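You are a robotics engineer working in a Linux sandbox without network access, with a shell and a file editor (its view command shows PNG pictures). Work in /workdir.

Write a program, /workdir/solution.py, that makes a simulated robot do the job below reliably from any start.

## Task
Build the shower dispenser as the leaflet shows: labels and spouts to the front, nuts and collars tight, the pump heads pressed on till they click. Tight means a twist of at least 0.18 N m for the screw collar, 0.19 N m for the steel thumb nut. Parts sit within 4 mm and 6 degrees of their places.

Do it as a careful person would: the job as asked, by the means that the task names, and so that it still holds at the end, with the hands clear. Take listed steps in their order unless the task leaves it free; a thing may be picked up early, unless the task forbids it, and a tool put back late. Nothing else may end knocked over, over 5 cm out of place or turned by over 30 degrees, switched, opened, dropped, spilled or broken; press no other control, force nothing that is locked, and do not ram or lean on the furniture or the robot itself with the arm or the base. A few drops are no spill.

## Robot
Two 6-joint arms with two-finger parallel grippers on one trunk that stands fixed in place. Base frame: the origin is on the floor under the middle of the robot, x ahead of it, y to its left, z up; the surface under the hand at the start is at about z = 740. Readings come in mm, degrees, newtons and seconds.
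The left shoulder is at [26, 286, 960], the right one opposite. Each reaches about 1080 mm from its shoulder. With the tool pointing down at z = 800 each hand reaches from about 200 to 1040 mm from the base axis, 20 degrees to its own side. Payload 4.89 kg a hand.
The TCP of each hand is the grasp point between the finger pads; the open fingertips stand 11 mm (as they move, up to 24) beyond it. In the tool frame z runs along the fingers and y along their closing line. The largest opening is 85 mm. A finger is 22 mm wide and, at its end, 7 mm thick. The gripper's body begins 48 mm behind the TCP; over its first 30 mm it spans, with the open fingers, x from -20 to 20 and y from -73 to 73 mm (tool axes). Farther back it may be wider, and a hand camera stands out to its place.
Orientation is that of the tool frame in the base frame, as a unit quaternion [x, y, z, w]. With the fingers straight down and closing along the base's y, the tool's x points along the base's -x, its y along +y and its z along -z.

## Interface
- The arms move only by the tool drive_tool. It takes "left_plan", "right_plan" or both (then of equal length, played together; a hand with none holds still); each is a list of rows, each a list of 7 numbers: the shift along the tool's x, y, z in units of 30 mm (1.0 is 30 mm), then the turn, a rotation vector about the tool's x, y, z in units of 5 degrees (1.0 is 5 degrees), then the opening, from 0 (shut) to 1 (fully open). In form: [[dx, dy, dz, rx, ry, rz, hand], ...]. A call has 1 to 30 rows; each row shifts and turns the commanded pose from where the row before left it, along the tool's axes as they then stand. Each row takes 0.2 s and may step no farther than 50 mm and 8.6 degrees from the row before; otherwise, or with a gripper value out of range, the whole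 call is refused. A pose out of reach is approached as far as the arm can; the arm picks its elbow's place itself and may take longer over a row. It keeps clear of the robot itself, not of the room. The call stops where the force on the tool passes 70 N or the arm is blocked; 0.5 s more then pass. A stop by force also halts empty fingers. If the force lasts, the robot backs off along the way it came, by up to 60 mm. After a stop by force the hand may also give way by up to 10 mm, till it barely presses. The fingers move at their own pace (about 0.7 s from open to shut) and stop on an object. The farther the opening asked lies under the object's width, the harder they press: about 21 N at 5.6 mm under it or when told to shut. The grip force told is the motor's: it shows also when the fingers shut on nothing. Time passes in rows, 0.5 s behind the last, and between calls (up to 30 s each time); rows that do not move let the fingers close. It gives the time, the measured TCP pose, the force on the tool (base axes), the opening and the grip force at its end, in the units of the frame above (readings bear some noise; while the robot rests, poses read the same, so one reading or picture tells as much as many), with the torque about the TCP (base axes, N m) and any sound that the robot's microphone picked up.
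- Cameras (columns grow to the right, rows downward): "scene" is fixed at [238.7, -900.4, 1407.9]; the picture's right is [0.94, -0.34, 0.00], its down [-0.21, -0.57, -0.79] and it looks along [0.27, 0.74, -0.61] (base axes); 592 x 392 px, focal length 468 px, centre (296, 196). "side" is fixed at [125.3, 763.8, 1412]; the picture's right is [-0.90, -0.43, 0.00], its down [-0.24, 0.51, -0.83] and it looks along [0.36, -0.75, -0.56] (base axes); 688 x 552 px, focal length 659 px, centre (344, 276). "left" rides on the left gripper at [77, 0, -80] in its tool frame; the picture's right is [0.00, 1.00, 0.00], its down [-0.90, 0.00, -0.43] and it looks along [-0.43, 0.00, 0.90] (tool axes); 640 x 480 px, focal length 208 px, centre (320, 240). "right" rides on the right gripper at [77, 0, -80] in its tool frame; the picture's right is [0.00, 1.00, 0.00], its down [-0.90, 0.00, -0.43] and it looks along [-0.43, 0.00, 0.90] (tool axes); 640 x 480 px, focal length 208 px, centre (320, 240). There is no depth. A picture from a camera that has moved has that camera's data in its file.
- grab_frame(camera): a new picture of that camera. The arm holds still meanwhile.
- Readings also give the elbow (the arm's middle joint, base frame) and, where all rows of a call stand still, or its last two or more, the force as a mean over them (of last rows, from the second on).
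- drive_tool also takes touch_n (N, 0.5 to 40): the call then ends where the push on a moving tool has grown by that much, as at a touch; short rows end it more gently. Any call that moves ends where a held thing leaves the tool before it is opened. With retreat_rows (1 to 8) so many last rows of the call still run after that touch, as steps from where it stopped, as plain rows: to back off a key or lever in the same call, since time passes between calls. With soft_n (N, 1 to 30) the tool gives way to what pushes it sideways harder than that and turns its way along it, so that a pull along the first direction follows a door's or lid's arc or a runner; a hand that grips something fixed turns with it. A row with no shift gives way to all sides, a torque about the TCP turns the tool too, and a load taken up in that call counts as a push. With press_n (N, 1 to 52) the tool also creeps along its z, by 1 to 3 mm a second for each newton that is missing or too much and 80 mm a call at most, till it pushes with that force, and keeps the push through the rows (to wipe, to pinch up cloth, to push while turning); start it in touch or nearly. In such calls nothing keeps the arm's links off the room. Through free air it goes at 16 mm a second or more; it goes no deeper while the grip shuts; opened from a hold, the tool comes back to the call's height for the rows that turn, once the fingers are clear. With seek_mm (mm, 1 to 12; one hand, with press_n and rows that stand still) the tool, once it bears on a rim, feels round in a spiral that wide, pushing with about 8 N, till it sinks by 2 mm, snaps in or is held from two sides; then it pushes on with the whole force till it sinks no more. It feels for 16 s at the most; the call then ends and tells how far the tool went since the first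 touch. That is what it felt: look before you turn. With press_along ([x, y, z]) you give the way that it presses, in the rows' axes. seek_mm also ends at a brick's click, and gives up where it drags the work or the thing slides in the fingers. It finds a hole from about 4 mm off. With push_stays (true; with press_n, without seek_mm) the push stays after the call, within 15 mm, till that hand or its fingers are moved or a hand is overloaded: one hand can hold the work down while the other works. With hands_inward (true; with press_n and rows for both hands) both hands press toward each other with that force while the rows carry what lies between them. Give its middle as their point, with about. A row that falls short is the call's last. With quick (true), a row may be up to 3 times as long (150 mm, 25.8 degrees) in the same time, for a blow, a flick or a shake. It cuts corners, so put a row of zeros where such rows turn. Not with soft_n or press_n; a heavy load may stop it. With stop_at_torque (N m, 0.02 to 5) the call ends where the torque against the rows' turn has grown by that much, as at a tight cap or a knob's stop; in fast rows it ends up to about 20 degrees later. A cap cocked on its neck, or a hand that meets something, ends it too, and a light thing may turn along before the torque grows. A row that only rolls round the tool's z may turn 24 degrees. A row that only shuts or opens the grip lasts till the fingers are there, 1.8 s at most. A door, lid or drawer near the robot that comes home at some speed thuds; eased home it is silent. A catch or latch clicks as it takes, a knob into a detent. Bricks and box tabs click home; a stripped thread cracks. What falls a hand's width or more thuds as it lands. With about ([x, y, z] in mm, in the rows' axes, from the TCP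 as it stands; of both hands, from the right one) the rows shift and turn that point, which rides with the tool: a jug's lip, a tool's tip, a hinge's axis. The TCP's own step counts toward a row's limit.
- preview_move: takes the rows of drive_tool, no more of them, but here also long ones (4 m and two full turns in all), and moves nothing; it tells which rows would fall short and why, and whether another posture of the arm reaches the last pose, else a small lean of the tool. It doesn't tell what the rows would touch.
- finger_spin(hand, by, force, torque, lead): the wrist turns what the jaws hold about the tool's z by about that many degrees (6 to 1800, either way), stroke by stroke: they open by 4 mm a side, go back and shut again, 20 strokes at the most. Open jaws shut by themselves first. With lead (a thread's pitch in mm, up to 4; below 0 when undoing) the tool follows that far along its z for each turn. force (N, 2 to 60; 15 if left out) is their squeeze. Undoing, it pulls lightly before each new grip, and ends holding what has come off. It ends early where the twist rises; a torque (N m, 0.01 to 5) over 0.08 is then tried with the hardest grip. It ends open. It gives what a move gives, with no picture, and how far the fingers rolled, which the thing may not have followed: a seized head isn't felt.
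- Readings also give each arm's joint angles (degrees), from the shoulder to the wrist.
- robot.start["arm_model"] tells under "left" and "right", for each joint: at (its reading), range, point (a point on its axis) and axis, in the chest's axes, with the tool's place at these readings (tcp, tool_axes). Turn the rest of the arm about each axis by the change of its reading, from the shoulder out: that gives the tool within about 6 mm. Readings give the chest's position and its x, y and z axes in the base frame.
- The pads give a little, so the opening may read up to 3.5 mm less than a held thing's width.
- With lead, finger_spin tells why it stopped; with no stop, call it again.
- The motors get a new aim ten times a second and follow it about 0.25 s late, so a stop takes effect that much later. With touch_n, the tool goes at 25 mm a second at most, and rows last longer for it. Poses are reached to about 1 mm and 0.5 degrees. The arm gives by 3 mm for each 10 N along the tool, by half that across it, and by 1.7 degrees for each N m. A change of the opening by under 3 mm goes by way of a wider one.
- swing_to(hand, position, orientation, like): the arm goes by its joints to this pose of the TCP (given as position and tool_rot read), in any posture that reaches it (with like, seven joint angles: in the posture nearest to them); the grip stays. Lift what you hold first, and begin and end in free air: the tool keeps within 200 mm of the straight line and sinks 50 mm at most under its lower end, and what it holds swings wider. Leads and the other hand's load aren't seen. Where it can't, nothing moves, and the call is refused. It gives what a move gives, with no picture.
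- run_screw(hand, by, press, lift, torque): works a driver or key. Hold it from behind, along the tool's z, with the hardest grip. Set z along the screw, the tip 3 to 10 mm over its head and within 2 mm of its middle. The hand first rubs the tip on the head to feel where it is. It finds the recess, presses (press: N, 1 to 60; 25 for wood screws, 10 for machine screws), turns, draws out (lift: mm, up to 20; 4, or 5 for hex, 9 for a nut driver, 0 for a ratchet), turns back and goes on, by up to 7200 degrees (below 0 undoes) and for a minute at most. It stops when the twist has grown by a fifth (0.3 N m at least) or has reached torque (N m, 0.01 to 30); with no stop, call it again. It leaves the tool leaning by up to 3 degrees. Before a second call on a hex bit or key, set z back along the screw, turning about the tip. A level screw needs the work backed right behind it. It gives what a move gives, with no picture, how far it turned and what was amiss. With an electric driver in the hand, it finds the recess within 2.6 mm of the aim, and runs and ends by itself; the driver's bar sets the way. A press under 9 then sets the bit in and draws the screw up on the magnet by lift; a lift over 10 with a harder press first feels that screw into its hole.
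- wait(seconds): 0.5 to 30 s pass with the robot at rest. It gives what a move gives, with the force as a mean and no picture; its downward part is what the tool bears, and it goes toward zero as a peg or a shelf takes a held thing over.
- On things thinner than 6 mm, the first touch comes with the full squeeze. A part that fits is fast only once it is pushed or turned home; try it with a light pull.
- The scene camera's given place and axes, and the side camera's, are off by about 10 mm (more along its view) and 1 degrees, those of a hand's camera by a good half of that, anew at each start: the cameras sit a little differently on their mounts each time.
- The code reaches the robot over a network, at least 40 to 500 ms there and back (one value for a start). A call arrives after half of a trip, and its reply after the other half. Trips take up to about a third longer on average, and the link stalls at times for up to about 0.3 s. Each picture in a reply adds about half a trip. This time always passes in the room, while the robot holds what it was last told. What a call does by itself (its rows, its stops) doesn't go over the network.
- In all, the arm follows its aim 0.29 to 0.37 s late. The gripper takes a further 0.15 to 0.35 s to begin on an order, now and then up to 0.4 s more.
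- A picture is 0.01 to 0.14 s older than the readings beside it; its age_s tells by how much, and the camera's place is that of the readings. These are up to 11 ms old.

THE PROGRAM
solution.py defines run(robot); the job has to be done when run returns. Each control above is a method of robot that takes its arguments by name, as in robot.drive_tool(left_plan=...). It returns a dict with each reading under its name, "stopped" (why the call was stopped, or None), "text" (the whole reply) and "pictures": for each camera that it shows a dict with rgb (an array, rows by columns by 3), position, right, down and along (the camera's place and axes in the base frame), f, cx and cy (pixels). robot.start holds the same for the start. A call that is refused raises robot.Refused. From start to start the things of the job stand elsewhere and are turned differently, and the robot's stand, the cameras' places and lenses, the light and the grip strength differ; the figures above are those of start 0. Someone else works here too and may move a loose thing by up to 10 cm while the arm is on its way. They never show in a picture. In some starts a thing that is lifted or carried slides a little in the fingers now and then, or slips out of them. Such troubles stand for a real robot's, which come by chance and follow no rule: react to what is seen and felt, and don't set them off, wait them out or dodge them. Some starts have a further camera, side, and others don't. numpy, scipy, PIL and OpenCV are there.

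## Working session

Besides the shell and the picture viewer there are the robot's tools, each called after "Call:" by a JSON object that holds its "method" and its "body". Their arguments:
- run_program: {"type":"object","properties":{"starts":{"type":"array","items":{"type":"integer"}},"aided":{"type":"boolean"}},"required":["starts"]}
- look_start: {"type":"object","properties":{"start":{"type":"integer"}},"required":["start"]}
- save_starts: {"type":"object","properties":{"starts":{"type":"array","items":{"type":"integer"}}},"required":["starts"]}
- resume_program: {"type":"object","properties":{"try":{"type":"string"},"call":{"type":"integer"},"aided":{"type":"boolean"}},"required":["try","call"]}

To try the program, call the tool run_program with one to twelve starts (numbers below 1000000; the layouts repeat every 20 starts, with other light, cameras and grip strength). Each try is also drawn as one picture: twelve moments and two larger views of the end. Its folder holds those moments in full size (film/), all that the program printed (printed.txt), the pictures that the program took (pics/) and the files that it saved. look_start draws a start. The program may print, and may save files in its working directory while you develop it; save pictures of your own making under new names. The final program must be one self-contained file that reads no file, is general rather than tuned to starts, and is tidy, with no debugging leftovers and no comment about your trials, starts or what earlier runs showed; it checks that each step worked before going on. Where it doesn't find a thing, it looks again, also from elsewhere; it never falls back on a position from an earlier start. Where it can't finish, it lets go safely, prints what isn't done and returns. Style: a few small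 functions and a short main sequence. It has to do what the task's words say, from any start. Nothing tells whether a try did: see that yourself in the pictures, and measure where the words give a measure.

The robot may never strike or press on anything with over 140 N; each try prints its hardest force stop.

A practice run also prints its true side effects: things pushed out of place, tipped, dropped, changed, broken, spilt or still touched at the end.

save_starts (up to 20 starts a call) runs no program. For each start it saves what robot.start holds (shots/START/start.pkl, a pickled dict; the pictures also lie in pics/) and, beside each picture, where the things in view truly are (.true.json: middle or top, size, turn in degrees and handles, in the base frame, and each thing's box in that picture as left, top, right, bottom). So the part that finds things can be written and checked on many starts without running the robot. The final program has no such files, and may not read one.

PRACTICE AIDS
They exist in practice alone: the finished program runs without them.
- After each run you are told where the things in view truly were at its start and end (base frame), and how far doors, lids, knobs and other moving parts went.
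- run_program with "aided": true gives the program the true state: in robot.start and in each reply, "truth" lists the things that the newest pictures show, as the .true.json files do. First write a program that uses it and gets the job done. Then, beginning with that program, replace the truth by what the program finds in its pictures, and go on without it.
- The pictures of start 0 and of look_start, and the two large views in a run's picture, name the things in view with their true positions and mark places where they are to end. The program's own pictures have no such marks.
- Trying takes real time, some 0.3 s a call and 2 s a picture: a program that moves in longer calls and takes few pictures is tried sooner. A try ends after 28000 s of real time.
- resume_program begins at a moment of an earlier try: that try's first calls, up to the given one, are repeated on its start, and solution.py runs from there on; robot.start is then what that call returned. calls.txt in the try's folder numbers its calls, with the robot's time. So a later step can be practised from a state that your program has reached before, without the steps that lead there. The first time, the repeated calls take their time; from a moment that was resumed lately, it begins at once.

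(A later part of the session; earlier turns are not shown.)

```bash
cd /workdir; ls; wc -l src/*; cat build.sh; cat src/a_shapes.py src/b_vision.py
```

```text
H0.pkl
H1.pkl
Hx.pkl
alltruth.py
an1.py
ba1.py
build.sh
cal0.py
crop.py
data.py
dbg.py
ef.py
geo.py
he0L.pkl
he0R.pkl
lab.pkl
lib0.py
lib1.py
m1.py
m2.py
m3.py
m4.py
m4b.py
mont.py
pics
pr.sh
runs
shots
sol.py
solution.py
src
start0
tb.py
tb2.py
tb3.py
td.py
tf.py
tl.py
tp.py
tr.py
tv.py
tv2.py
tv3.py
tvx.py
v
x1.py
  179 src/a_shapes.py
  223 src/b_vision.py
  112 src/c_arm.py
  220 src/d_bench.py
  242 src/e_handling.py
  126 src/f_job.py
 1102 total
#!/bin/bash
cd /workdir; cat src/[a-z]_*.py > sol.py; if [ "$1" = final ]; then cp sol.py solution.py; else cat sol.py dbg.py > solution.py; fi; python -m pyflakes sol.py 2>/dev/null; python -c "import sol"
"""Builds the shower dispenser: bottles, lock bar, thumb nuts, pumps, collars, pump heads.

Everything is found with the two hand cameras, by fitting the parts' known shapes to the
edges in the pictures. Units: mm, degrees, N, N m. A pose is a 4 x 4 matrix in the base frame.
"""
from collections import namedtuple
from itertools import islice

import cv2
import numpy as np
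from scipy.optimize import least_squares
from scipy.spatial.transform import Rotation

TABLE = 740.0


# ---------------------------------------------------------------- poses

def frame(x=0.0, y=0.0, z=0.0, yaw=0.0):
    return nudge([x, y, z, 0, 0, yaw])


def nudge(step):
    """The pose made of a shift and a rotation vector."""
    pose = np.eye(4)
    pose[:3, :3] = Rotation.from_rotvec(step[3:], degrees=True).as_matrix()
    pose[:3, 3] = step[:3]
    return pose


def apply(pose, points):
    return np.asarray(points, float) @ pose[:3, :3].T + pose[:3, 3]


def yaw_of(pose):
    return np.degrees(np.arctan2(-pose[0, 1], pose[1, 1]))


def tilt_of(pose):
    return np.degrees(np.arccos(min(1.0, abs(pose[2, 2]))))


def wrap(angle, period=360):
    return (angle + period / 2) % period - period / 2


def apart(a, b):
    """The level distance between two poses."""
    return np.linalg.norm(a[:2, 3] - b[:2, 3])


def raised(pose, height):
    return frame(z=height) @ pose


def upright(pose, z):
    return frame(*pose[:2, 3], z, yaw_of(pose))


inv = np.linalg.inv


# ---------------------------------------------------------------- shapes
# An edge is a list of samples, each a point and a second one a little farther along it.
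# A part's frame has its origin in the middle of its foot; its front looks along -y.

def line(a, b, pitch=6.0):
    a, b = np.array(a, float), np.array(b, float)
    length = np.linalg.norm(b - a)
    count = max(2, round(length / pitch))
    points = a + (b - a) * np.linspace(0, 1, count + 2)[1:-1, None]
    return np.stack([points, points + (b - a) / length * 0.1], 1)


def ring(radius, z, x=0.0):
    angles = np.linspace(0, 2 * np.pi, int(10 + 1.5 * radius), endpoint=False)[:, None] + [0, 0.01]
    return np.stack([x + radius * np.cos(angles), radius * np.sin(angles), z + 0 * angles], -1)


def rect(x0, x1, y0, y1, z, pitch=6.0):
    corners = [(x0, y0, z), (x1, y0, z), (x1, y1, z), (x0, y1, z)]
    return np.vstack([line(corners[i - 1], corners[i], pitch) for i in range(4)])


def uprights(xs, ys, z0, z1):
    return np.vstack([line((x, y, z0), (x, y, z1), 8) for x in xs for y in ys])


def block(x0, x1, y0, y1, z0, z1, corner=0.0):
    return [(x0 + x1) / 2, (y0 + y1) / 2, (z0 + z1) / 2, (x1 - x0) / 2, (y1 - y0) / 2, (z1 - z0) / 2, corner]


def rod(radius, z0, z1, x=0.0):
    return block(x - radius, x + radius, -radius, radius, z0, z1, radius)


class Shape:
    """marks: level edges to search for; edges: further ones to fit; face: points of known
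    colour; solids: upright blocks and rods; flanks: rods whose outline is fitted too;
    period: the turn after which it looks the same, 0 for a round part."""

    def __init__(self, marks, face, solids, edges=(), flanks=(), period=0):
        self.marks = np.vstack(marks)
        self.edges = np.vstack([*marks, *edges])
        self.face = np.array(face, float).reshape(-1, 3)
        self.solids = np.array([*solids, *flanks], float)
        self.flanks, self.period = flanks, period
        self.radius = np.linalg.norm(self.marks[:, 0, :2], axis=1).max()
        self.height = (self.solids[:, 2] + self.solids[:, 5]).max()

    def outline(self, eye):
        """All edge samples as seen from eye."""
        edges = [self.edges]
        for x, y, z, radius, _, half, _ in self.flanks:
            toward = np.arctan2(eye[1] - y, eye[0] - x)
            spread = np.arccos(radius / max(radius, np.hypot(eye[0] - x, eye[1] - y)))
            for angle in (toward - spread, toward + spread):
                foot = np.array([x + radius * np.cos(angle), y + radius * np.sin(angle), z])
                edges.append(line(foot - [0, 0, half], foot + [0, 0, half], max(3.0, half / 5)))
        return np.vstack(edges)

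    def distance(self, points):
        """How far each point lies outside the solids."""
        solids = self.solids
        out = abs(points[..., None, :] - solids[:, :3]) - solids[:, 3:6]
        flat = out[..., :2] + solids[:, 6:]
        flat = np.linalg.norm(np.maximum(flat, 0), axis=-1) + np.minimum(flat.max(-1), 0) - solids[:, 6]
        high = out[..., 2]
        return (np.hypot(np.maximum(flat, 0), np.maximum(high, 0)) + np.minimum(np.maximum(flat, high), 0)).min(-1)


def dots(radius, z):
    return ring(radius, z)[::2, 0]


POCKETS, STUDS = (-78.0, 0.0, 78.0), (-137.0, 137.0)
SHAPES = {
    'bracket': Shape(
        marks=[*(line((x + side, -24, 26), (x + side, 24, 26), 8) for x in POCKETS for side in (-26, 26)),
               *(line((x - 24, -26, 26), (x + 24, -26, 26), 8) for x in POCKETS),
               *(line((x, -32, z), (x, 32, z), 10) for x, z in ((-158, 8), (-112, 26), (112, 26), (158, 8))),
               line((-158, 32.4, 63), (158, 32.4, 63), 10)],
        edges=[line((-158, -32, 8), (-112, -32, 8)), line((112, -32, 8), (158, -32, 8)),
               line((-112, -32, 26), (112, -32, 26), 12), uprights((-158, 158), (32,), 8, 63)],
        face=[(x, y, 26) for x in (-108, -39, 39, 108) for y in (-20, 0, 20)],
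        solids=[block(-158, 158, -32, 36, 0, 8), block(-112, 112, -32, 32, 0, 26), block(-158, 158, 32.4, 36, 0, 63)],
        flanks=[rod(radius, z0, z1, x) for x in STUDS for radius, z0, z1 in ((5.8, 8, 93), (2.6, 93, 117.5))],
        period=360),
    'bottle': Shape(
        marks=[ring(8, 112.5), ring(12, 112.5), rect(-24, 24, -24, 24, 84)],
        edges=[rect(-24.3, 24.3, -24.3, 24.3, 0.7), uprights((-23.8, 23.8), (-23.8, 23.8), 4, 81)],
        face=[*dots(10, 112.5), *dots(19, 85)],
        solids=[block(-25, 25, -25, 25, 0, 85, 4), rod(12, 85, 112.5)], period=90),
    'bar': Shape(
        marks=[rect(-153, 153, -20, 20, 8, 8), *(ring(14, 8, x) for x in POCKETS), *(ring(3.4, 8, x) for x in STUDS)],
        edges=[rect(-153, 153, -20, 20, 0, 8)],
        face=[(x, y, 8) for x in (-146, -115, -39, 39, 115, 146) for y in (-12, 12)],
        solids=[block(-153, 153, -20, 20, 0, 8)], period=180),
    'rest': Shape(marks=[rect(-100, 100, -26, 26, 18)], face=[], solids=[block(-100, 100, -26, 26, 0, 12)]),
    'nut': Shape(marks=[ring(12.1, 14), ring(2.9, 14)], face=dots(7.5, 14), solids=[rod(12.5, 0, 14)]),
    'collar': Shape(marks=[ring(16.2, 18), ring(6.45, 18)], face=dots(11.5, 18), solids=[rod(16.5, 0, 18)]),
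    'pump': Shape(
        marks=[ring(12.2, 94), ring(3.45, 121.3)], edges=[ring(6, 95), ring(5.8, 110.6)], face=dots(9, 95),
        solids=[rod(12, 93.8, 94.2), rod(3.4, 118, 121.3)],
        flanks=[rod(2.5, 0, 55), rod(7, 65, 93), rod(5.8, 95, 110.6), rod(4.2, 111, 118)]),
    'head': Shape(
        marks=[ring(11.7, 20), rect(-3.5, 3.5, -35.6, -13, 18.5, 3)[:-7]],
        edges=[ring(12, 0), rect(-3.5, 3.5, -35.6, -13, 13, 3)],
        face=[*dots(7, 20), *((0, -y, 18.5) for y in range(15, 35, 2))],
        solids=[block(-3.5, 3.5, -35.6, 0, 13, 18.5)], flanks=[rod(12, 0, 20)], period=360),
    'rack': Shape(
        marks=[rect(-95, 95, -21, 21, 101)], face=[(x, y, 101) for x in (-85, -30, 30, 85) for y in (-12, 12)],
        solids=[block(-97, 97, -21, 21, 93, 101), block(-97, 97, -30, 30, 0, 8),
                block(-97, -88, -25, 25, 0, 93), block(88, 97, -25, 25, 0, 93)], period=180),
    'leaflet': Shape(
        marks=[line((-212, 0, 0), (212, 0, 0), 10)], edges=[line((x, 0, 0), (x, 140, 200), 10) for x in (-212, 212)],
        face=[(x, 14, 20) for x in range(-200, 201, 25)],
        solids=[block(-212, 212, 0.7 * z, 190, 0, z) for z in range(19, 267, 19)], period=360),
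}


# ---------------------------------------------------------------- pictures

# log(red / green) and log(blue / green) against the table's colour, and how far they stray
COLOURS = {'orange': (0.86, -1.0, 0.35), 'cream': (0.28, -0.36, 0.09), 'green': (-0.31, -0.61, 0.3),
           'grey': (0.23, -0.23, 0.13), 'paper': (0.23, -0.23, 0.13), 'wood': (0.5, -0.6, 0.18)}
TIPS = np.array([0.0, 23.1, 112.1])  # the middle between the open fingertips, in a hand camera's axes


class Thing:
    def __init__(self, kind, pose, colour='grey'):
        self.kind, self.pose, self.colour, self.shape = kind, pose, colour, SHAPES[kind]
        self.mounted = False

    def distance(self, points):
        return self.shape.distance(apply(inv(self.pose), points))


def fingertip(width):
    """How far the fingertips stand beyond the TCP at this opening."""
    return 0.92 * np.sqrt(57.15 ** 2 - (width / 2 - 4.93) ** 2) - 28.6


def finger(width):
    """Corners of the finger on the +y side, from its tip to its knuckle, in the tool frame."""
    y, z = width / 2, fingertip(width)
    rungs = [(11, y, y + 7.5, z), (11, y, y + 15, z - 18), (14, y, y + 32, z - 42), (20, y, 73, -55)]
    return np.array([[(side * x, across, height) for side in (-1, 1) for across in (inner, outer)]
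                     for x, inner, outer, height in rungs])


def place_of(picture):
    return np.vstack([np.column_stack([picture[key] for key in ('right', 'down', 'along', 'position')]), [0, 0, 0, 1]])


class View:
    """A hand camera's picture; mount corrects the camera's given place."""

    def __init__(self, picture, mount):
        self.given = place_of(picture)
        self.focal, self.centre = picture['f'], np.array([picture['cx'], picture['cy']]) - 0.5
        self.remount(mount)
        rgb = picture['rgb'].astype(np.float32) + 2
        blue = rgb[(rgb[..., 2] > 1.28 * rgb[..., 0]) & (rgb[..., 2] > 35)]
        rgb /= np.median(blue if len(blue) > 500 else rgb.reshape(-1, 3), axis=0)
        self.image = cv2.GaussianBlur(100 * np.sqrt(rgb), (0, 0), 0.6)
        self.chroma = 2 * np.log(self.image[..., ::2] / self.image[..., 1:2])
        self.free = np.ones(rgb.shape[:2], np.float32)
        self.free[385:] = 0
        for side in (-1, 1):
            corners = self.project(apply(picture['tool'], finger(picture['width']) * [1, side, 1]))
            for link in zip(corners, corners[1:]):
                cv2.fillConvexPoly(self.free, cv2.convexHull(np.vstack(link).round().astype(np.int32)), 0)
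        self.free = cv2.erode(self.free, np.ones((5, 5)), borderValue=0)

    def remount(self, mount):
        pose = self.given @ frame(*TIPS) @ nudge(mount) @ frame(*-TIPS)
        self.eye, self.to_camera = pose[:3, 3], inv(pose)

    def project(self, points):
        local = apply(self.to_camera, points)
        return local[..., :2] / np.maximum(local[..., 2:], 1.0) * self.focal + self.centre

    def likeness(self, colour):
        *chroma, spread = COLOURS[colour]
        return np.exp(-0.5 * ((self.chroma - np.float32(chroma)) ** 2).sum(-1) / spread ** 2)

    def sees(self, points, things):
        """Which points neither the fingers nor these things hide."""
        seen = sample(self.free, self.project(points)[None])[0] > 0.99
        rays = self.eye - points
        rays /= np.linalg.norm(rays, axis=1, keepdims=True)
        march = points[:, None] + rays[:, None] * np.r_[1.5, 3, 5, 7, 10:150:5][:, None]
        for thing in things:
            near = seen & (thing.distance(march[:, ::5].reshape(-1, 3)).reshape(len(points), -1).min(1) < 25)
            seen[near] = thing.distance(march[near]).min(1) > -0.3
        return seen

    def match(self, edges, reach):
        """For each edge sample: the strongest edge within reach pixels across it, the way
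        across, and whether there is one."""
        ends = self.project(edges)
        at, along = ends[:, 0], ends[:, 1] - ends[:, 0]
        along /= np.linalg.norm(along, axis=1, keepdims=True) + 1e-9
        across = along[:, ::-1] * [-1, 1]
        offsets = np.arange(-reach - 0.5, reach + 0.51, 0.25)
        path = at[:, None] + across[:, None] * offsets[:, None]
        profile = sum(sample(self.image, path + along[:, None] * side, cv2.BORDER_REPLICATE) for side in (-1, 0, 1)) / 3
        slope = np.linalg.norm(profile[:, 4:] - profile[:, :-4], axis=2)
        before, here, after = slope[:, :-2], slope[:, 1:-1], slope[:, 2:]
        peaks = here * (here >= before) * (here > after)
        best = np.arange(len(at)), (peaks * np.exp(-0.5 * (offsets[3:-3] / reach) ** 2)).argmax(1)
        offset = offsets[3:-3][best[1]] + 0.125 * ((before - after) / (before - 2 * here + after - 1e-6))[best]
        found = peaks[best] > 4
        return at + across * (offset * found)[:, None], across, found


def sample(image, pixels, border=cv2.BORDER_CONSTANT):
    return cv2.remap(image, pixels.astype(np.float32), None, cv2.INTER_LINEAR, borderMode=border)


def scan(thing, views, around, reach, turn, count=1):
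    """The poses, level with around and within reach and turn of it, where the thing's marks
    and colour show best in the views. Gives (score, pose), the best first."""
    shape = thing.shape
    cell = (1.0 if shape.radius < 30 else 1.3 if shape.radius < 50 else 2.0) * np.interp(np.max(reach), (8, 50), (0.6, 1.5))
    turn = min(turn, shape.period / 2)
    steps = round(turn * shape.radius / 240)
    half = np.ceil(np.broadcast_to(reach, 2) / cell).astype(int)
    pad = int(shape.radius / cell) + 2
    grid = np.stack(np.meshgrid(*(np.arange(-n - pad, n + pad + 1) * cell for n in half), indexing='ij'), -1)
    likeness = [view.likeness(thing.colour) for view in views]
    lines, tints = {}, {}
    for z in {*shape.marks[:, 0, 2].round(1), *shape.face[:, 2]}:
        plane = apply(around, np.dstack([grid, np.full(grid.shape[:2], z)]))
        line_sum, tint_sum, weights = 0j, 0.0, 1e-3
        for view, like in zip(views, likeness):
            pixels = view.project(plane)
            weight = sample(view.free, pixels) * (300 / np.linalg.norm(plane - view.eye, axis=2)) ** 4
            flat = cv2.GaussianBlur(sample(view.image, pixels, cv2.BORDER_REPLICATE), (0, 0), 0.6)
            doubled = ((np.gradient(flat, axis=0) + 1j * np.gradient(flat, axis=1)) ** 2).sum(-1)
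            line_sum = line_sum - weight * doubled / (abs(doubled) + 20)
            tint_sum, weights = tint_sum + weight * sample(like, pixels), weights + weight
        lines[z], tints[z] = (line_sum / (weights + 0.1)).astype(np.complex64), np.float32(tint_sum / weights)

    def under(layers, point):
        i, j = np.rint(point[:2] / cell).astype(int) + pad
        return layers[point[2].round(1)][i:i + 2 * half[0] + 1, j:j + 2 * half[1] + 1]

    best, best_yaw = np.zeros((2, *(2 * half + 1)), np.float32)
    for yaw in np.arange(-steps, steps + 1) * turn / max(steps, 1):
        turned = frame(yaw=yaw)
        marks = apply(turned, shape.marks)
        ways = np.exp(-2j * np.angle((marks[:, 1] - marks[:, 0]) @ [1, 1j, 0])).astype(np.complex64)
        score = sum(under(lines, point) * way for point, way in zip(marks[:, 0], ways)).real / len(ways)
        score *= sum(under(tints, point) for point in apply(turned, shape.face)) / len(shape.face)
        best_yaw[score > best] = yaw
        best = np.maximum(best, score)
    found = []
    for _ in range(count):
        i, j = np.unravel_index(best.argmax(), best.shape)
        found.append((float(best[i, j]), around @ frame(*((i, j) - half) * cell, 0, best_yaw[i, j])))
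        cv2.circle(best, (int(j), int(i)), int(20 / cell), 0, -1)
    return found


ON_TABLE = (10, 10, 0, 0, 0, 20)


def fit(thing, views, others=(), slack=ON_TABLE, about=None, reaches=(3, 2, 1.5, 1.2), mount=None):
    """Moves the thing till its edges lie on those in the views, and tells what share of them
    does. slack is how far it may shift and turn along the axes of about, its own if left out.
    A mount, if given, is refined in place along with it, by six more figures of slack."""
    start, about = thing.pose, thing.pose if about is None else about
    slack = np.array(slack, float)
    step, loose, given = 0 * slack, slack > 0, np.copy(mount)

    def settle(values):
        step[loose] = values
        thing.pose = about @ nudge(step[:6]) @ inv(about) @ start
        if mount is not None:
            mount[:] = given + step[6:]
            for view in views:
                view.remount(mount)

    def misfit(values):
        settle(values)
        gaps = [((view.project(apply(thing.pose, points)) - at) * across).sum(1) for view, points, at, across in pairs]
        return np.concatenate([*gaps, values / slack[loose]])

    for reach in reaches:
        pairs, total = [], 0
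        for view in views:
            edges = thing.shape.outline(apply(inv(thing.pose), view.eye))
            edges = edges[view.sees(apply(thing.pose, edges[:, 0]), [thing, *others])]
            if len(edges):
                at, across, found = view.match(apply(thing.pose, edges), reach)
                pairs.append((view, edges[found, 0], at[found], across[found]))
                total += len(edges)
        if total < 10:
            return 0.0
        gaps = misfit(least_squares(misfit, step[loose], loss='cauchy', f_scale=max(0.3, reach / 4), max_nfev=12).x)
    return (abs(gaps[:-loose.sum()]) < 0.7).sum() / total


def refit(thing, views, others=(), **options):
    """A fit, tried again from farther off where the first leaves many edges unexplained."""
    start = thing.pose
    best = fit(thing, views, others, **options), thing.pose
    if best[0] < 0.75:
        thing.pose = start
        best = max(best, (fit(thing, views, others, reaches=(6, 4, 2, 1.2), **options), thing.pose), key=lambda x: x[0])
    thing.pose = best[1]
    return best[0]


def rough_mount(pictures):
    """The camera's shift on its mount, from where its open fingertips show in all pictures."""
    bright = cv2.GaussianBlur(np.max([picture['rgb'].max(2) for picture in pictures], 0), (0, 0), 0.7)
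    dark = np.uint8(bright < 0.5 * np.median(bright[200:330, 280:360]))
    _, labels = cv2.connectedComponents(cv2.morphologyEx(dark, cv2.MORPH_OPEN, np.ones((3, 3))))
    hand = np.isin(labels, labels[-1]) & (labels > 0)
    tips = []
    for first in (170, 320):
        rows, columns = np.nonzero(hand[230:, first:first + 150])
        tips.append((first + columns[rows <= rows.min() + 2].mean(), 229.5 + rows.min()))
    seen = (np.array(tips) + 0.5 - [pictures[0]['cx'], pictures[0]['cy']]) / pictures[0]['f']
    return np.r_[TIPS - np.r_[seen.mean(0), 1] * 91 / (seen[1, 0] - seen[0, 0]), 0, 0, 0]


def print_on(bottle, side, view, others):
    """How strongly the label's lines of print show on this side; None if the view can't tell."""
    across, height = np.meshgrid(np.arange(-13.0, 14), np.arange(76.0, 22, -1))
    points = apply(bottle.pose @ frame(yaw=side), np.dstack([across, 0 * across - 25, height]))
    pixels = view.project(points)
    area = cv2.contourArea(np.float32(pixels[[0, 0, -1, -1], [0, -1, -1, 0]]))
    if area < 350 or not view.sees(points[::7, ::13].reshape(-1, 3), [bottle, *others]).all():
        return None
    profile = sample(view.image, pixels).mean((1, 2))
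    bands = sum(weight * np.exp(-0.5 * ((height[:, 0] - z) / 2.5) ** 2) for z, weight in ((69, 0.7), (49, 1), (32, 0.4)))
    terms = np.column_stack([bands, np.vander(np.linspace(-1, 1, len(bands)), 5)])
    return abs(np.linalg.lstsq(terms, profile, rcond=None)[0][0]) / profile.mean()
```

```bash
cd /workdir; cat src/c_arm.py src/d_bench.py
```

```text
# ---------------------------------------------------------------- arms

DOWN = np.diag([-1.0, 1, -1, 1])  # the tool pointing down; at yaw 0 its camera is on the robot's side
CAMERA = np.array([[0, -0.9028, -0.4301, 77], [1, 0, 0, 0], [0, -0.4301, 0.9028, -80], [0, 0, 0, 1]])
REACH = 915.0  # of the TCP with the tool down, from an arm's hub


class Trouble(Exception):
    """A step has not worked."""


def hand_points(width):
    """Points all over the lower side of the hand, in the tool frame."""
    rungs = finger(width)
    links = [np.linspace(low, high, 6) for low, high in zip(rungs, rungs[1:])]
    fingers = np.concatenate([np.linspace(link[:, :2], link[:, 2:], 5).reshape(-1, 3) for link in links])
    camera = [(x, y, -74) for x in (65, 82, 100) for y in (-14, 0, 14)]
    return np.vstack([fingers, fingers * [1, -1, 1], camera, dots(55, -80), dots(15, -48)])


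class Arm:
    def __init__(self, robot, name):
        self.robot, self.name, self.side = robot, name, 1 if name == 'left' else -1
        self.hub = np.array([60.0, 420 * self.side, 718])
        self.mount, self.camera_offsets = np.zeros(6), []
        self.held, self.grip, self.opening = None, None, 85.0
        self.read(robot.start)

    def read(self, reply):
        self.pose = frame(*reply[self.name + '_position'])
        self.pose[:3, :3] = Rotation.from_quat(reply[self.name + '_tool_rot']).as_matrix()
        self.width = reply[self.name + '_gripper_width']
        if self.held:
            self.held.pose = self.pose @ self.grip
        return reply

    def heading(self, pose):
        return np.degrees(np.arctan2(pose[1, 3] - 286 * self.side, pose[0, 3] - 26))

    def twist(self, pose):
        """How far the wrist is rolled from its middle in this pose."""
        return wrap(yaw_of(pose) - self.heading(pose))

    def spare(self, pose):
        return REACH - np.linalg.norm(pose[:3, 3] - self.hub)

    def reaches(self, pose):
        return self.spare(pose) > 0 and abs(self.twist(pose)) < 160

    def path(self, start, goal, step=45.0):
        """Poses in a straight line to goal, with the wrist rolling within its range."""
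        ends = []
        for pose in (start, goal):
            yaw = self.heading(pose) + self.twist(pose)
            lean = Rotation.from_matrix((frame(yaw=-yaw) @ pose @ DOWN)[:3, :3]).as_rotvec(degrees=True)
            ends.append(np.r_[pose[:3, 3], yaw, lean])
        change = ends[1] - ends[0]
        count = int(max(np.linalg.norm(change[:3]) / step, (abs(change[3]) + np.linalg.norm(change[4:])) / 8)) + 1
        return [frame(*way[:4]) @ nudge([0, 0, 0, *way[4:]]) @ DOWN for way in np.linspace(*ends, count + 1)]

    def drive(self, steps, **options):
        """Runs these steps, each a pose as seen from the one before."""
        rows = [[*step[:3, 3] / 30, *Rotation.from_matrix(step[:3, :3]).as_rotvec(degrees=True) / 5, self.opening / 85]
                for step in steps]
        for first in range(0, len(rows), 30):
            plan = {self.name + '_plan': np.array(rows[first:first + 30]).tolist()}
            reply = self.read(self.robot.drive_tool(**plan, **options))
            if self.held and abs(self.width - HANDLING[self.held.kind].width) > 5:
                raise Trouble(f'the {self.held.kind} has left the fingers')
            if reply['stopped']:
                break
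        return reply

    def move(self, goal, step=45.0, **options):
        poses = self.path(self.pose, goal, step)
        reply = self.drive([inv(a) @ b for a, b in zip(poses, poses[1:])], **options)
        if not options and np.linalg.norm((self.pose - goal)[:3, 3]) > 12:
            raise Trouble(f'the {self.name} arm fell short: {reply["stopped"]}')
        return reply

    def settle(self, goal, within=0.4):
        """Moves to goal, then takes out what error is left."""
        self.move(goal)
        for _ in range(6):
            if apart(self.pose, goal) < within and abs(wrap(yaw_of(self.pose) - yaw_of(goal))) < 0.3:
                break
            self.move(0.3 * self.pose + 0.7 * goal)

    def lower(self, depth, force):
        """Goes straight down till it has gone so far or pushes with that force."""
        return self.move(raised(self.pose, -depth), step=4, touch_n=force)

    def set_opening(self, opening):
        self.opening = opening
        self.drive([np.eye(4)])

    def picture(self):
        """A picture, with the camera's place brought in line with the TCP's readings."""
        picture = dict(self.robot.grab_frame(camera=self.name)['pictures'][self.name])
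        tool = place_of(picture) @ inv(CAMERA)
        self.camera_offsets.append((tool - self.pose)[:3, 3])
        offset = np.median(self.camera_offsets, axis=0)
        picture['position'] = picture['position'] - offset
        self.pose = frame(*-offset) @ tool
        if self.held:
            self.held.pose = self.pose @ self.grip
        return picture | {'tool': self.pose, 'width': self.width}

    def look(self):
        return View(self.picture(), self.mount)


# ---------------------------------------------------------------- the bench: what lies where

# kind, colour, how many, height of the foot; those that are surest to find come first
STOCK = [('leaflet', 'paper', 1, TABLE), ('rack', 'wood', 1, TABLE), ('bracket', 'grey', 1, TABLE),
         ('bottle', 'orange', 1, TABLE), ('bottle', 'cream', 1, TABLE), ('bottle', 'green', 1, TABLE),
         ('pump', 'grey', 3, TABLE + 8), ('collar', 'grey', 3, TABLE), ('nut', 'grey', 2, TABLE),
         ('head', 'grey', 3, TABLE)]
MIDDLE, EXTENT = frame(675, 0, 0, -90), (650, 375)  # the part of the table that the arms reach


class Bench:
    def __init__(self, robot):
        self.robot = robot
        self.arms = [Arm(robot, 'right'), Arm(robot, 'left')]
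        self.things = []

    def all(self, kind):
        return [thing for thing in self.things if thing.kind == kind]

    def but(self, *things):
        return [thing for thing in self.things if thing not in things]

    def clearance(self, points, *ignored):
        """The least distance from these points to the things on the bench."""
        middle = points.mean(0)
        span = np.linalg.norm(points - middle, axis=1).max()
        return min([50, *(thing.distance(points).min() for thing in self.but(*ignored)
                          if thing.distance(middle) < span + 50)])

    def room(self, arm, poses, opening=None):
        """The least clearance of the hand, with what it holds, in these poses."""
        points = hand_points(opening or max(arm.width, arm.opening))
        if arm.held:
            points = np.vstack([points, apply(arm.grip, arm.held.shape.outline([1e3, 0, 0])[:, 0])])
        return min(self.clearance(apply(pose, points), arm.held) for pose in poses)

    def go(self, arm, goal):
        """Takes the hand to goal: directly if that is near and free, else over all things."""
        other = self.arms[arm is self.arms[0]]
        if np.linalg.norm(other.pose[:3, 3] - self.berth(other)[:3, 3]) > 30:
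            self.travel(other, self.berth(other))
        if apart(arm.pose, goal) < 120 and self.room(arm, arm.path(arm.pose, goal, 10)[1:]) > 12:
            return arm.move(goal)
        return self.travel(arm, goal)

    def travel(self, arm, goal):
        hang = arm.pose[2, 3] - arm.held.pose[2, 3] if arm.held else 24
        top = max(thing.pose[2, 3] + thing.shape.height for thing in [Thing('bottle', frame(z=TABLE + 20)), *self.things]
                  if thing is not arm.held and thing.kind != 'leaflet')
        for height in np.arange(top + 20 + hang, 1200, 25):
            route = [*self.climb(arm, arm.pose, height), *self.climb(arm, goal, height)[::-1]]
            if self.room(arm, arm.path(route[1], route[2], 25)) > 15:
                break
        for pose in [*route, goal]:
            if np.linalg.norm(pose[:3, 3] - arm.pose[:3, 3]) > 4 or pose is goal:
                arm.move(pose)

    @staticmethod
    def climb(arm, pose, height):
        """Up from pose as far as the arm reaches, then on to that height nearer to its hub."""
        out, height = pose[:2, 3] - arm.hub[:2], max(height, pose[2, 3])
        ceiling = arm.hub[2] + np.sqrt(max(0, REACH ** 2 - out @ out))
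        excess = max(0, 1 - np.sqrt(REACH ** 2 - (height - arm.hub[2]) ** 2) / np.linalg.norm(out))
        return raised(pose, np.clip(ceiling, pose[2, 3], height) - pose[2, 3]), frame(*-excess * out, height - pose[2, 3]) @ pose

    @staticmethod
    def berth(arm):
        return frame(400, 540 * arm.side, 1080) @ DOWN

    def overview(self, arm, yaw=0, shift=0):
        """Pictures of this arm's half of the table."""
        pictures = []
        for x, y in ((500, 420), (720, 400), (740, 90), (500, 110)):
            self.go(arm, frame(x - shift / 2, (y + shift) * arm.side, 1060, yaw * arm.side) @ DOWN)
            pictures.append(arm.picture())
        return pictures

    def calibrate(self, arm, pictures):
        """Finds how the camera sits on the hand, from views of the lock bar from all sides; gives the bar."""
        views = [View(picture, rough_mount(pictures)) for picture in pictures]
        pose = scan(Thing('bar', None), views, raised(MIDDLE, TABLE + 12), EXTENT, 45)[0][1]
        for x, y, z, yaw in ((0, 0, 940, 0), (0, 40, 940, -90), (0, -40, 940, 90), (20, 0, 1040, -150 * arm.side)):
            arm.move(frame(pose[0, 3] + x, pose[1, 3] + y, z, yaw + arm.heading(pose) * (z > 1000)) @ DOWN)
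            pictures = [*pictures, arm.picture()]
        results = []
        for lean in (0, 0.7, -0.7):
            mount = rough_mount(pictures) + [0, 0, 0, lean, 0, 0]
            views = [View(picture, mount) for picture in pictures]
            bar = Thing('bar', scan(Thing('bar', None), views[:4], pose, 20, 4)[0][1])
            fit(bar, views, slack=ON_TABLE + (0, 0, 0, 1, 1, 1), mount=mount, reaches=(8, 6, 4, 3))
            results.append((fit(bar, views, slack=ON_TABLE + (1,) * 6, mount=mount), mount, bar))
        share, arm.mount, bar = max(results, key=lambda result: result[0])
        return bar if share > 0.65 else None

    def survey(self):
        """Calibrates both cameras and finds everything on the table."""
        views = []
        for arm in self.arms:
            for yaw, shift in ((0, 0), (30, 40), (-30, -40)):
                pictures = self.overview(arm, yaw, shift)
                bar = self.calibrate(arm, pictures)
                if bar:
                    break
            else:
                raise Trouble('the lock bar is not to be found')
            views += [View(picture, arm.mount) for picture in pictures]
        self.things = [bar, Thing('rest', upright(bar.pose, TABLE))]
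        self.take_stock(views)

    def overviews(self):
        """Pictures of the whole table, each time from other places."""
        for yaw, shift in ((50, 40), (-50, -50), (90, -20)):
            yield [View(picture, arm.mount) for arm in self.arms for picture in self.overview(arm, yaw, shift)]

    def take_stock(self, views):
        """Adds the things that are still missing."""
        for kind, colour, count, foot in STOCK:
            missing = count - sum(thing.colour == colour for thing in self.all(kind))
            if missing:
                like = Thing(kind, raised(MIDDLE, foot), colour)
                self.things += self.candidates(like, views, like.pose, EXTENT, 45 if kind == 'leaflet' else 180, missing)

    def pick(self, kind, colour='grey'):
        """The loose thing of this kind that has the most room round it; looks for one if none is known."""
        overviews = self.overviews()
        while not (loose := [thing for thing in self.all(kind) if thing.colour == colour and not thing.mounted]):
            views = next(overviews, None)
            if not views:
                raise Trouble(f'no {kind} is to be found')
            self.take_stock(views)
        return max(loose, key=lambda thing: self.clearance(apply(thing.pose, dots(25, 20)), thing))

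    def riders(self, thing):
        """What moves along with this thing."""
        return [other for other in self.but(thing) if other.mounted and thing.mounted and thing.kind in ('bracket', 'bar')]

    def candidates(self, thing, views, around, reach, turn, count=1):
        """Up to count things like this one, in places that no other thing takes."""
        found, riders = [], self.riders(thing)
        for score, pose in scan(thing, views, around, reach, turn, count + 3 * (np.max(reach) > 20)):
            trial, others = Thing(thing.kind, pose, thing.colour), self.but(thing, *riders)
            middle = apply(pose, [0, 0, thing.shape.height / 2])
            taken = not thing.mounted and any(other.distance(middle) < 2 for other in others + found)
            if score > (0.12 if thing.mounted else 0.25) and not taken and len(found) < count:
                others += [Thing(rider.kind, pose @ inv(thing.pose) @ rider.pose) for rider in riders]
                nearest = sorted(views, key=lambda view: np.linalg.norm(view.eye - middle))[:4]
                if refit(trial, nearest, others) > (0.5 if thing.colour == 'grey' else 0.3):
                    found.append(trial)
        return found

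    def spot(self, thing, views, reach=12, turn=10, around=None):
        """Finds the thing in these views, near where it was."""
        found = self.candidates(thing, views, thing.pose if around is None else around, reach, turn)
        if found:
            self.shift(thing, found[0].pose)
        return bool(found)

    def shift(self, thing, pose):
        for rider in self.riders(thing):
            rider.pose = pose @ inv(thing.pose) @ rider.pose
        thing.pose = pose

    def vantage(self, arm, pose, height, back=0, yaws=range(0, 360, 15)):
        """A free hand pose, at this height or over it and drawn back by so much, from which to look down on pose."""
        for z in np.arange(height, 1100, 20):
            hands = [frame(*pose[:2, 3], z, yaw) @ frame(back) @ DOWN for yaw in yaws]
            for hand in sorted(hands, key=lambda hand: abs(arm.twist(hand)) - 3 * min(0, arm.spare(hand))):
                hand = self.climb(arm, hand, z)[1]
                if abs(arm.twist(hand)) < 160 and self.room(arm, [hand]) > 15:
                    return hand
        return self.climb(arm, frame(*pose[:2, 3], 1130, arm.heading(pose)) @ DOWN, 1130)[1]

    def nearest_arm(self, pose):
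        return max(self.arms, key=lambda arm: arm.spare(pose))

    def find(self, thing):
        """Looks for a thing that is no longer where it was: from above that place, then all over the table."""
        arm, views = self.nearest_arm(thing.pose), []
        for height, back in ((980, 0), (1040, -110), (1040, 80)):
            self.go(arm, self.vantage(arm, thing.pose, height, back))
            views.append(arm.look())
            if self.spot(thing, views, 140, 180):
                return
        for views in self.overviews():
            if self.spot(thing, views, EXTENT, 180, raised(MIDDLE, thing.pose[2, 3])):
                return
        raise Trouble(f'a {thing.kind} is not to be found')

    def watch(self, view, part):
        """Keeps track of the loose things round the part."""
        for thing in self.but(part):
            if thing.kind in HANDLING and not thing.mounted and apart(thing.pose, part.pose) < 200:
                if view.sees(apply(thing.pose, thing.shape.face), self.but(thing)).all():
                    self.spot(thing, [view]) or self.spot(thing, [view], 120, 180)

    def face_label(self, arm, bottle):
        """Turns the bottle's frame so that its front is the side with the label."""
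        sides = {side: bottle.pose @ frame(yaw=side) @ frame(0, -25, 155, 90) @ DOWN for side in (0, 90, 180, 270)}
        seen = {}
        while len(seen) < 4 and max(seen.values(), default=0) < 0.045:
            left = [side for side in sides if side not in seen and arm.reaches(sides[side]) and self.room(arm, [sides[side]]) > 8]
            if not left:
                break
            side = min(left, key=lambda side: abs(arm.twist(sides[side]) - arm.twist(arm.pose)))
            self.go(arm, sides[side])
            view = arm.look()
            if not self.spot(bottle, [view]):
                raise Trouble('the bottle has moved')
            seen[side] = print_on(bottle, side, view, self.but(bottle))
            if seen[side] is None:
                del seen[side], sides[side]
        unseen = [side for side in (0, 90, 180, 270) if side not in seen]
        if max(seen.values(), default=0) > 0.025:
            bottle.pose = bottle.pose @ frame(yaw=max(seen, key=seen.get))
        elif len(unseen) == 1:
            bottle.pose = bottle.pose @ frame(yaw=unseen[0])
        else:
            raise Trouble('the label is not to be seen')
```

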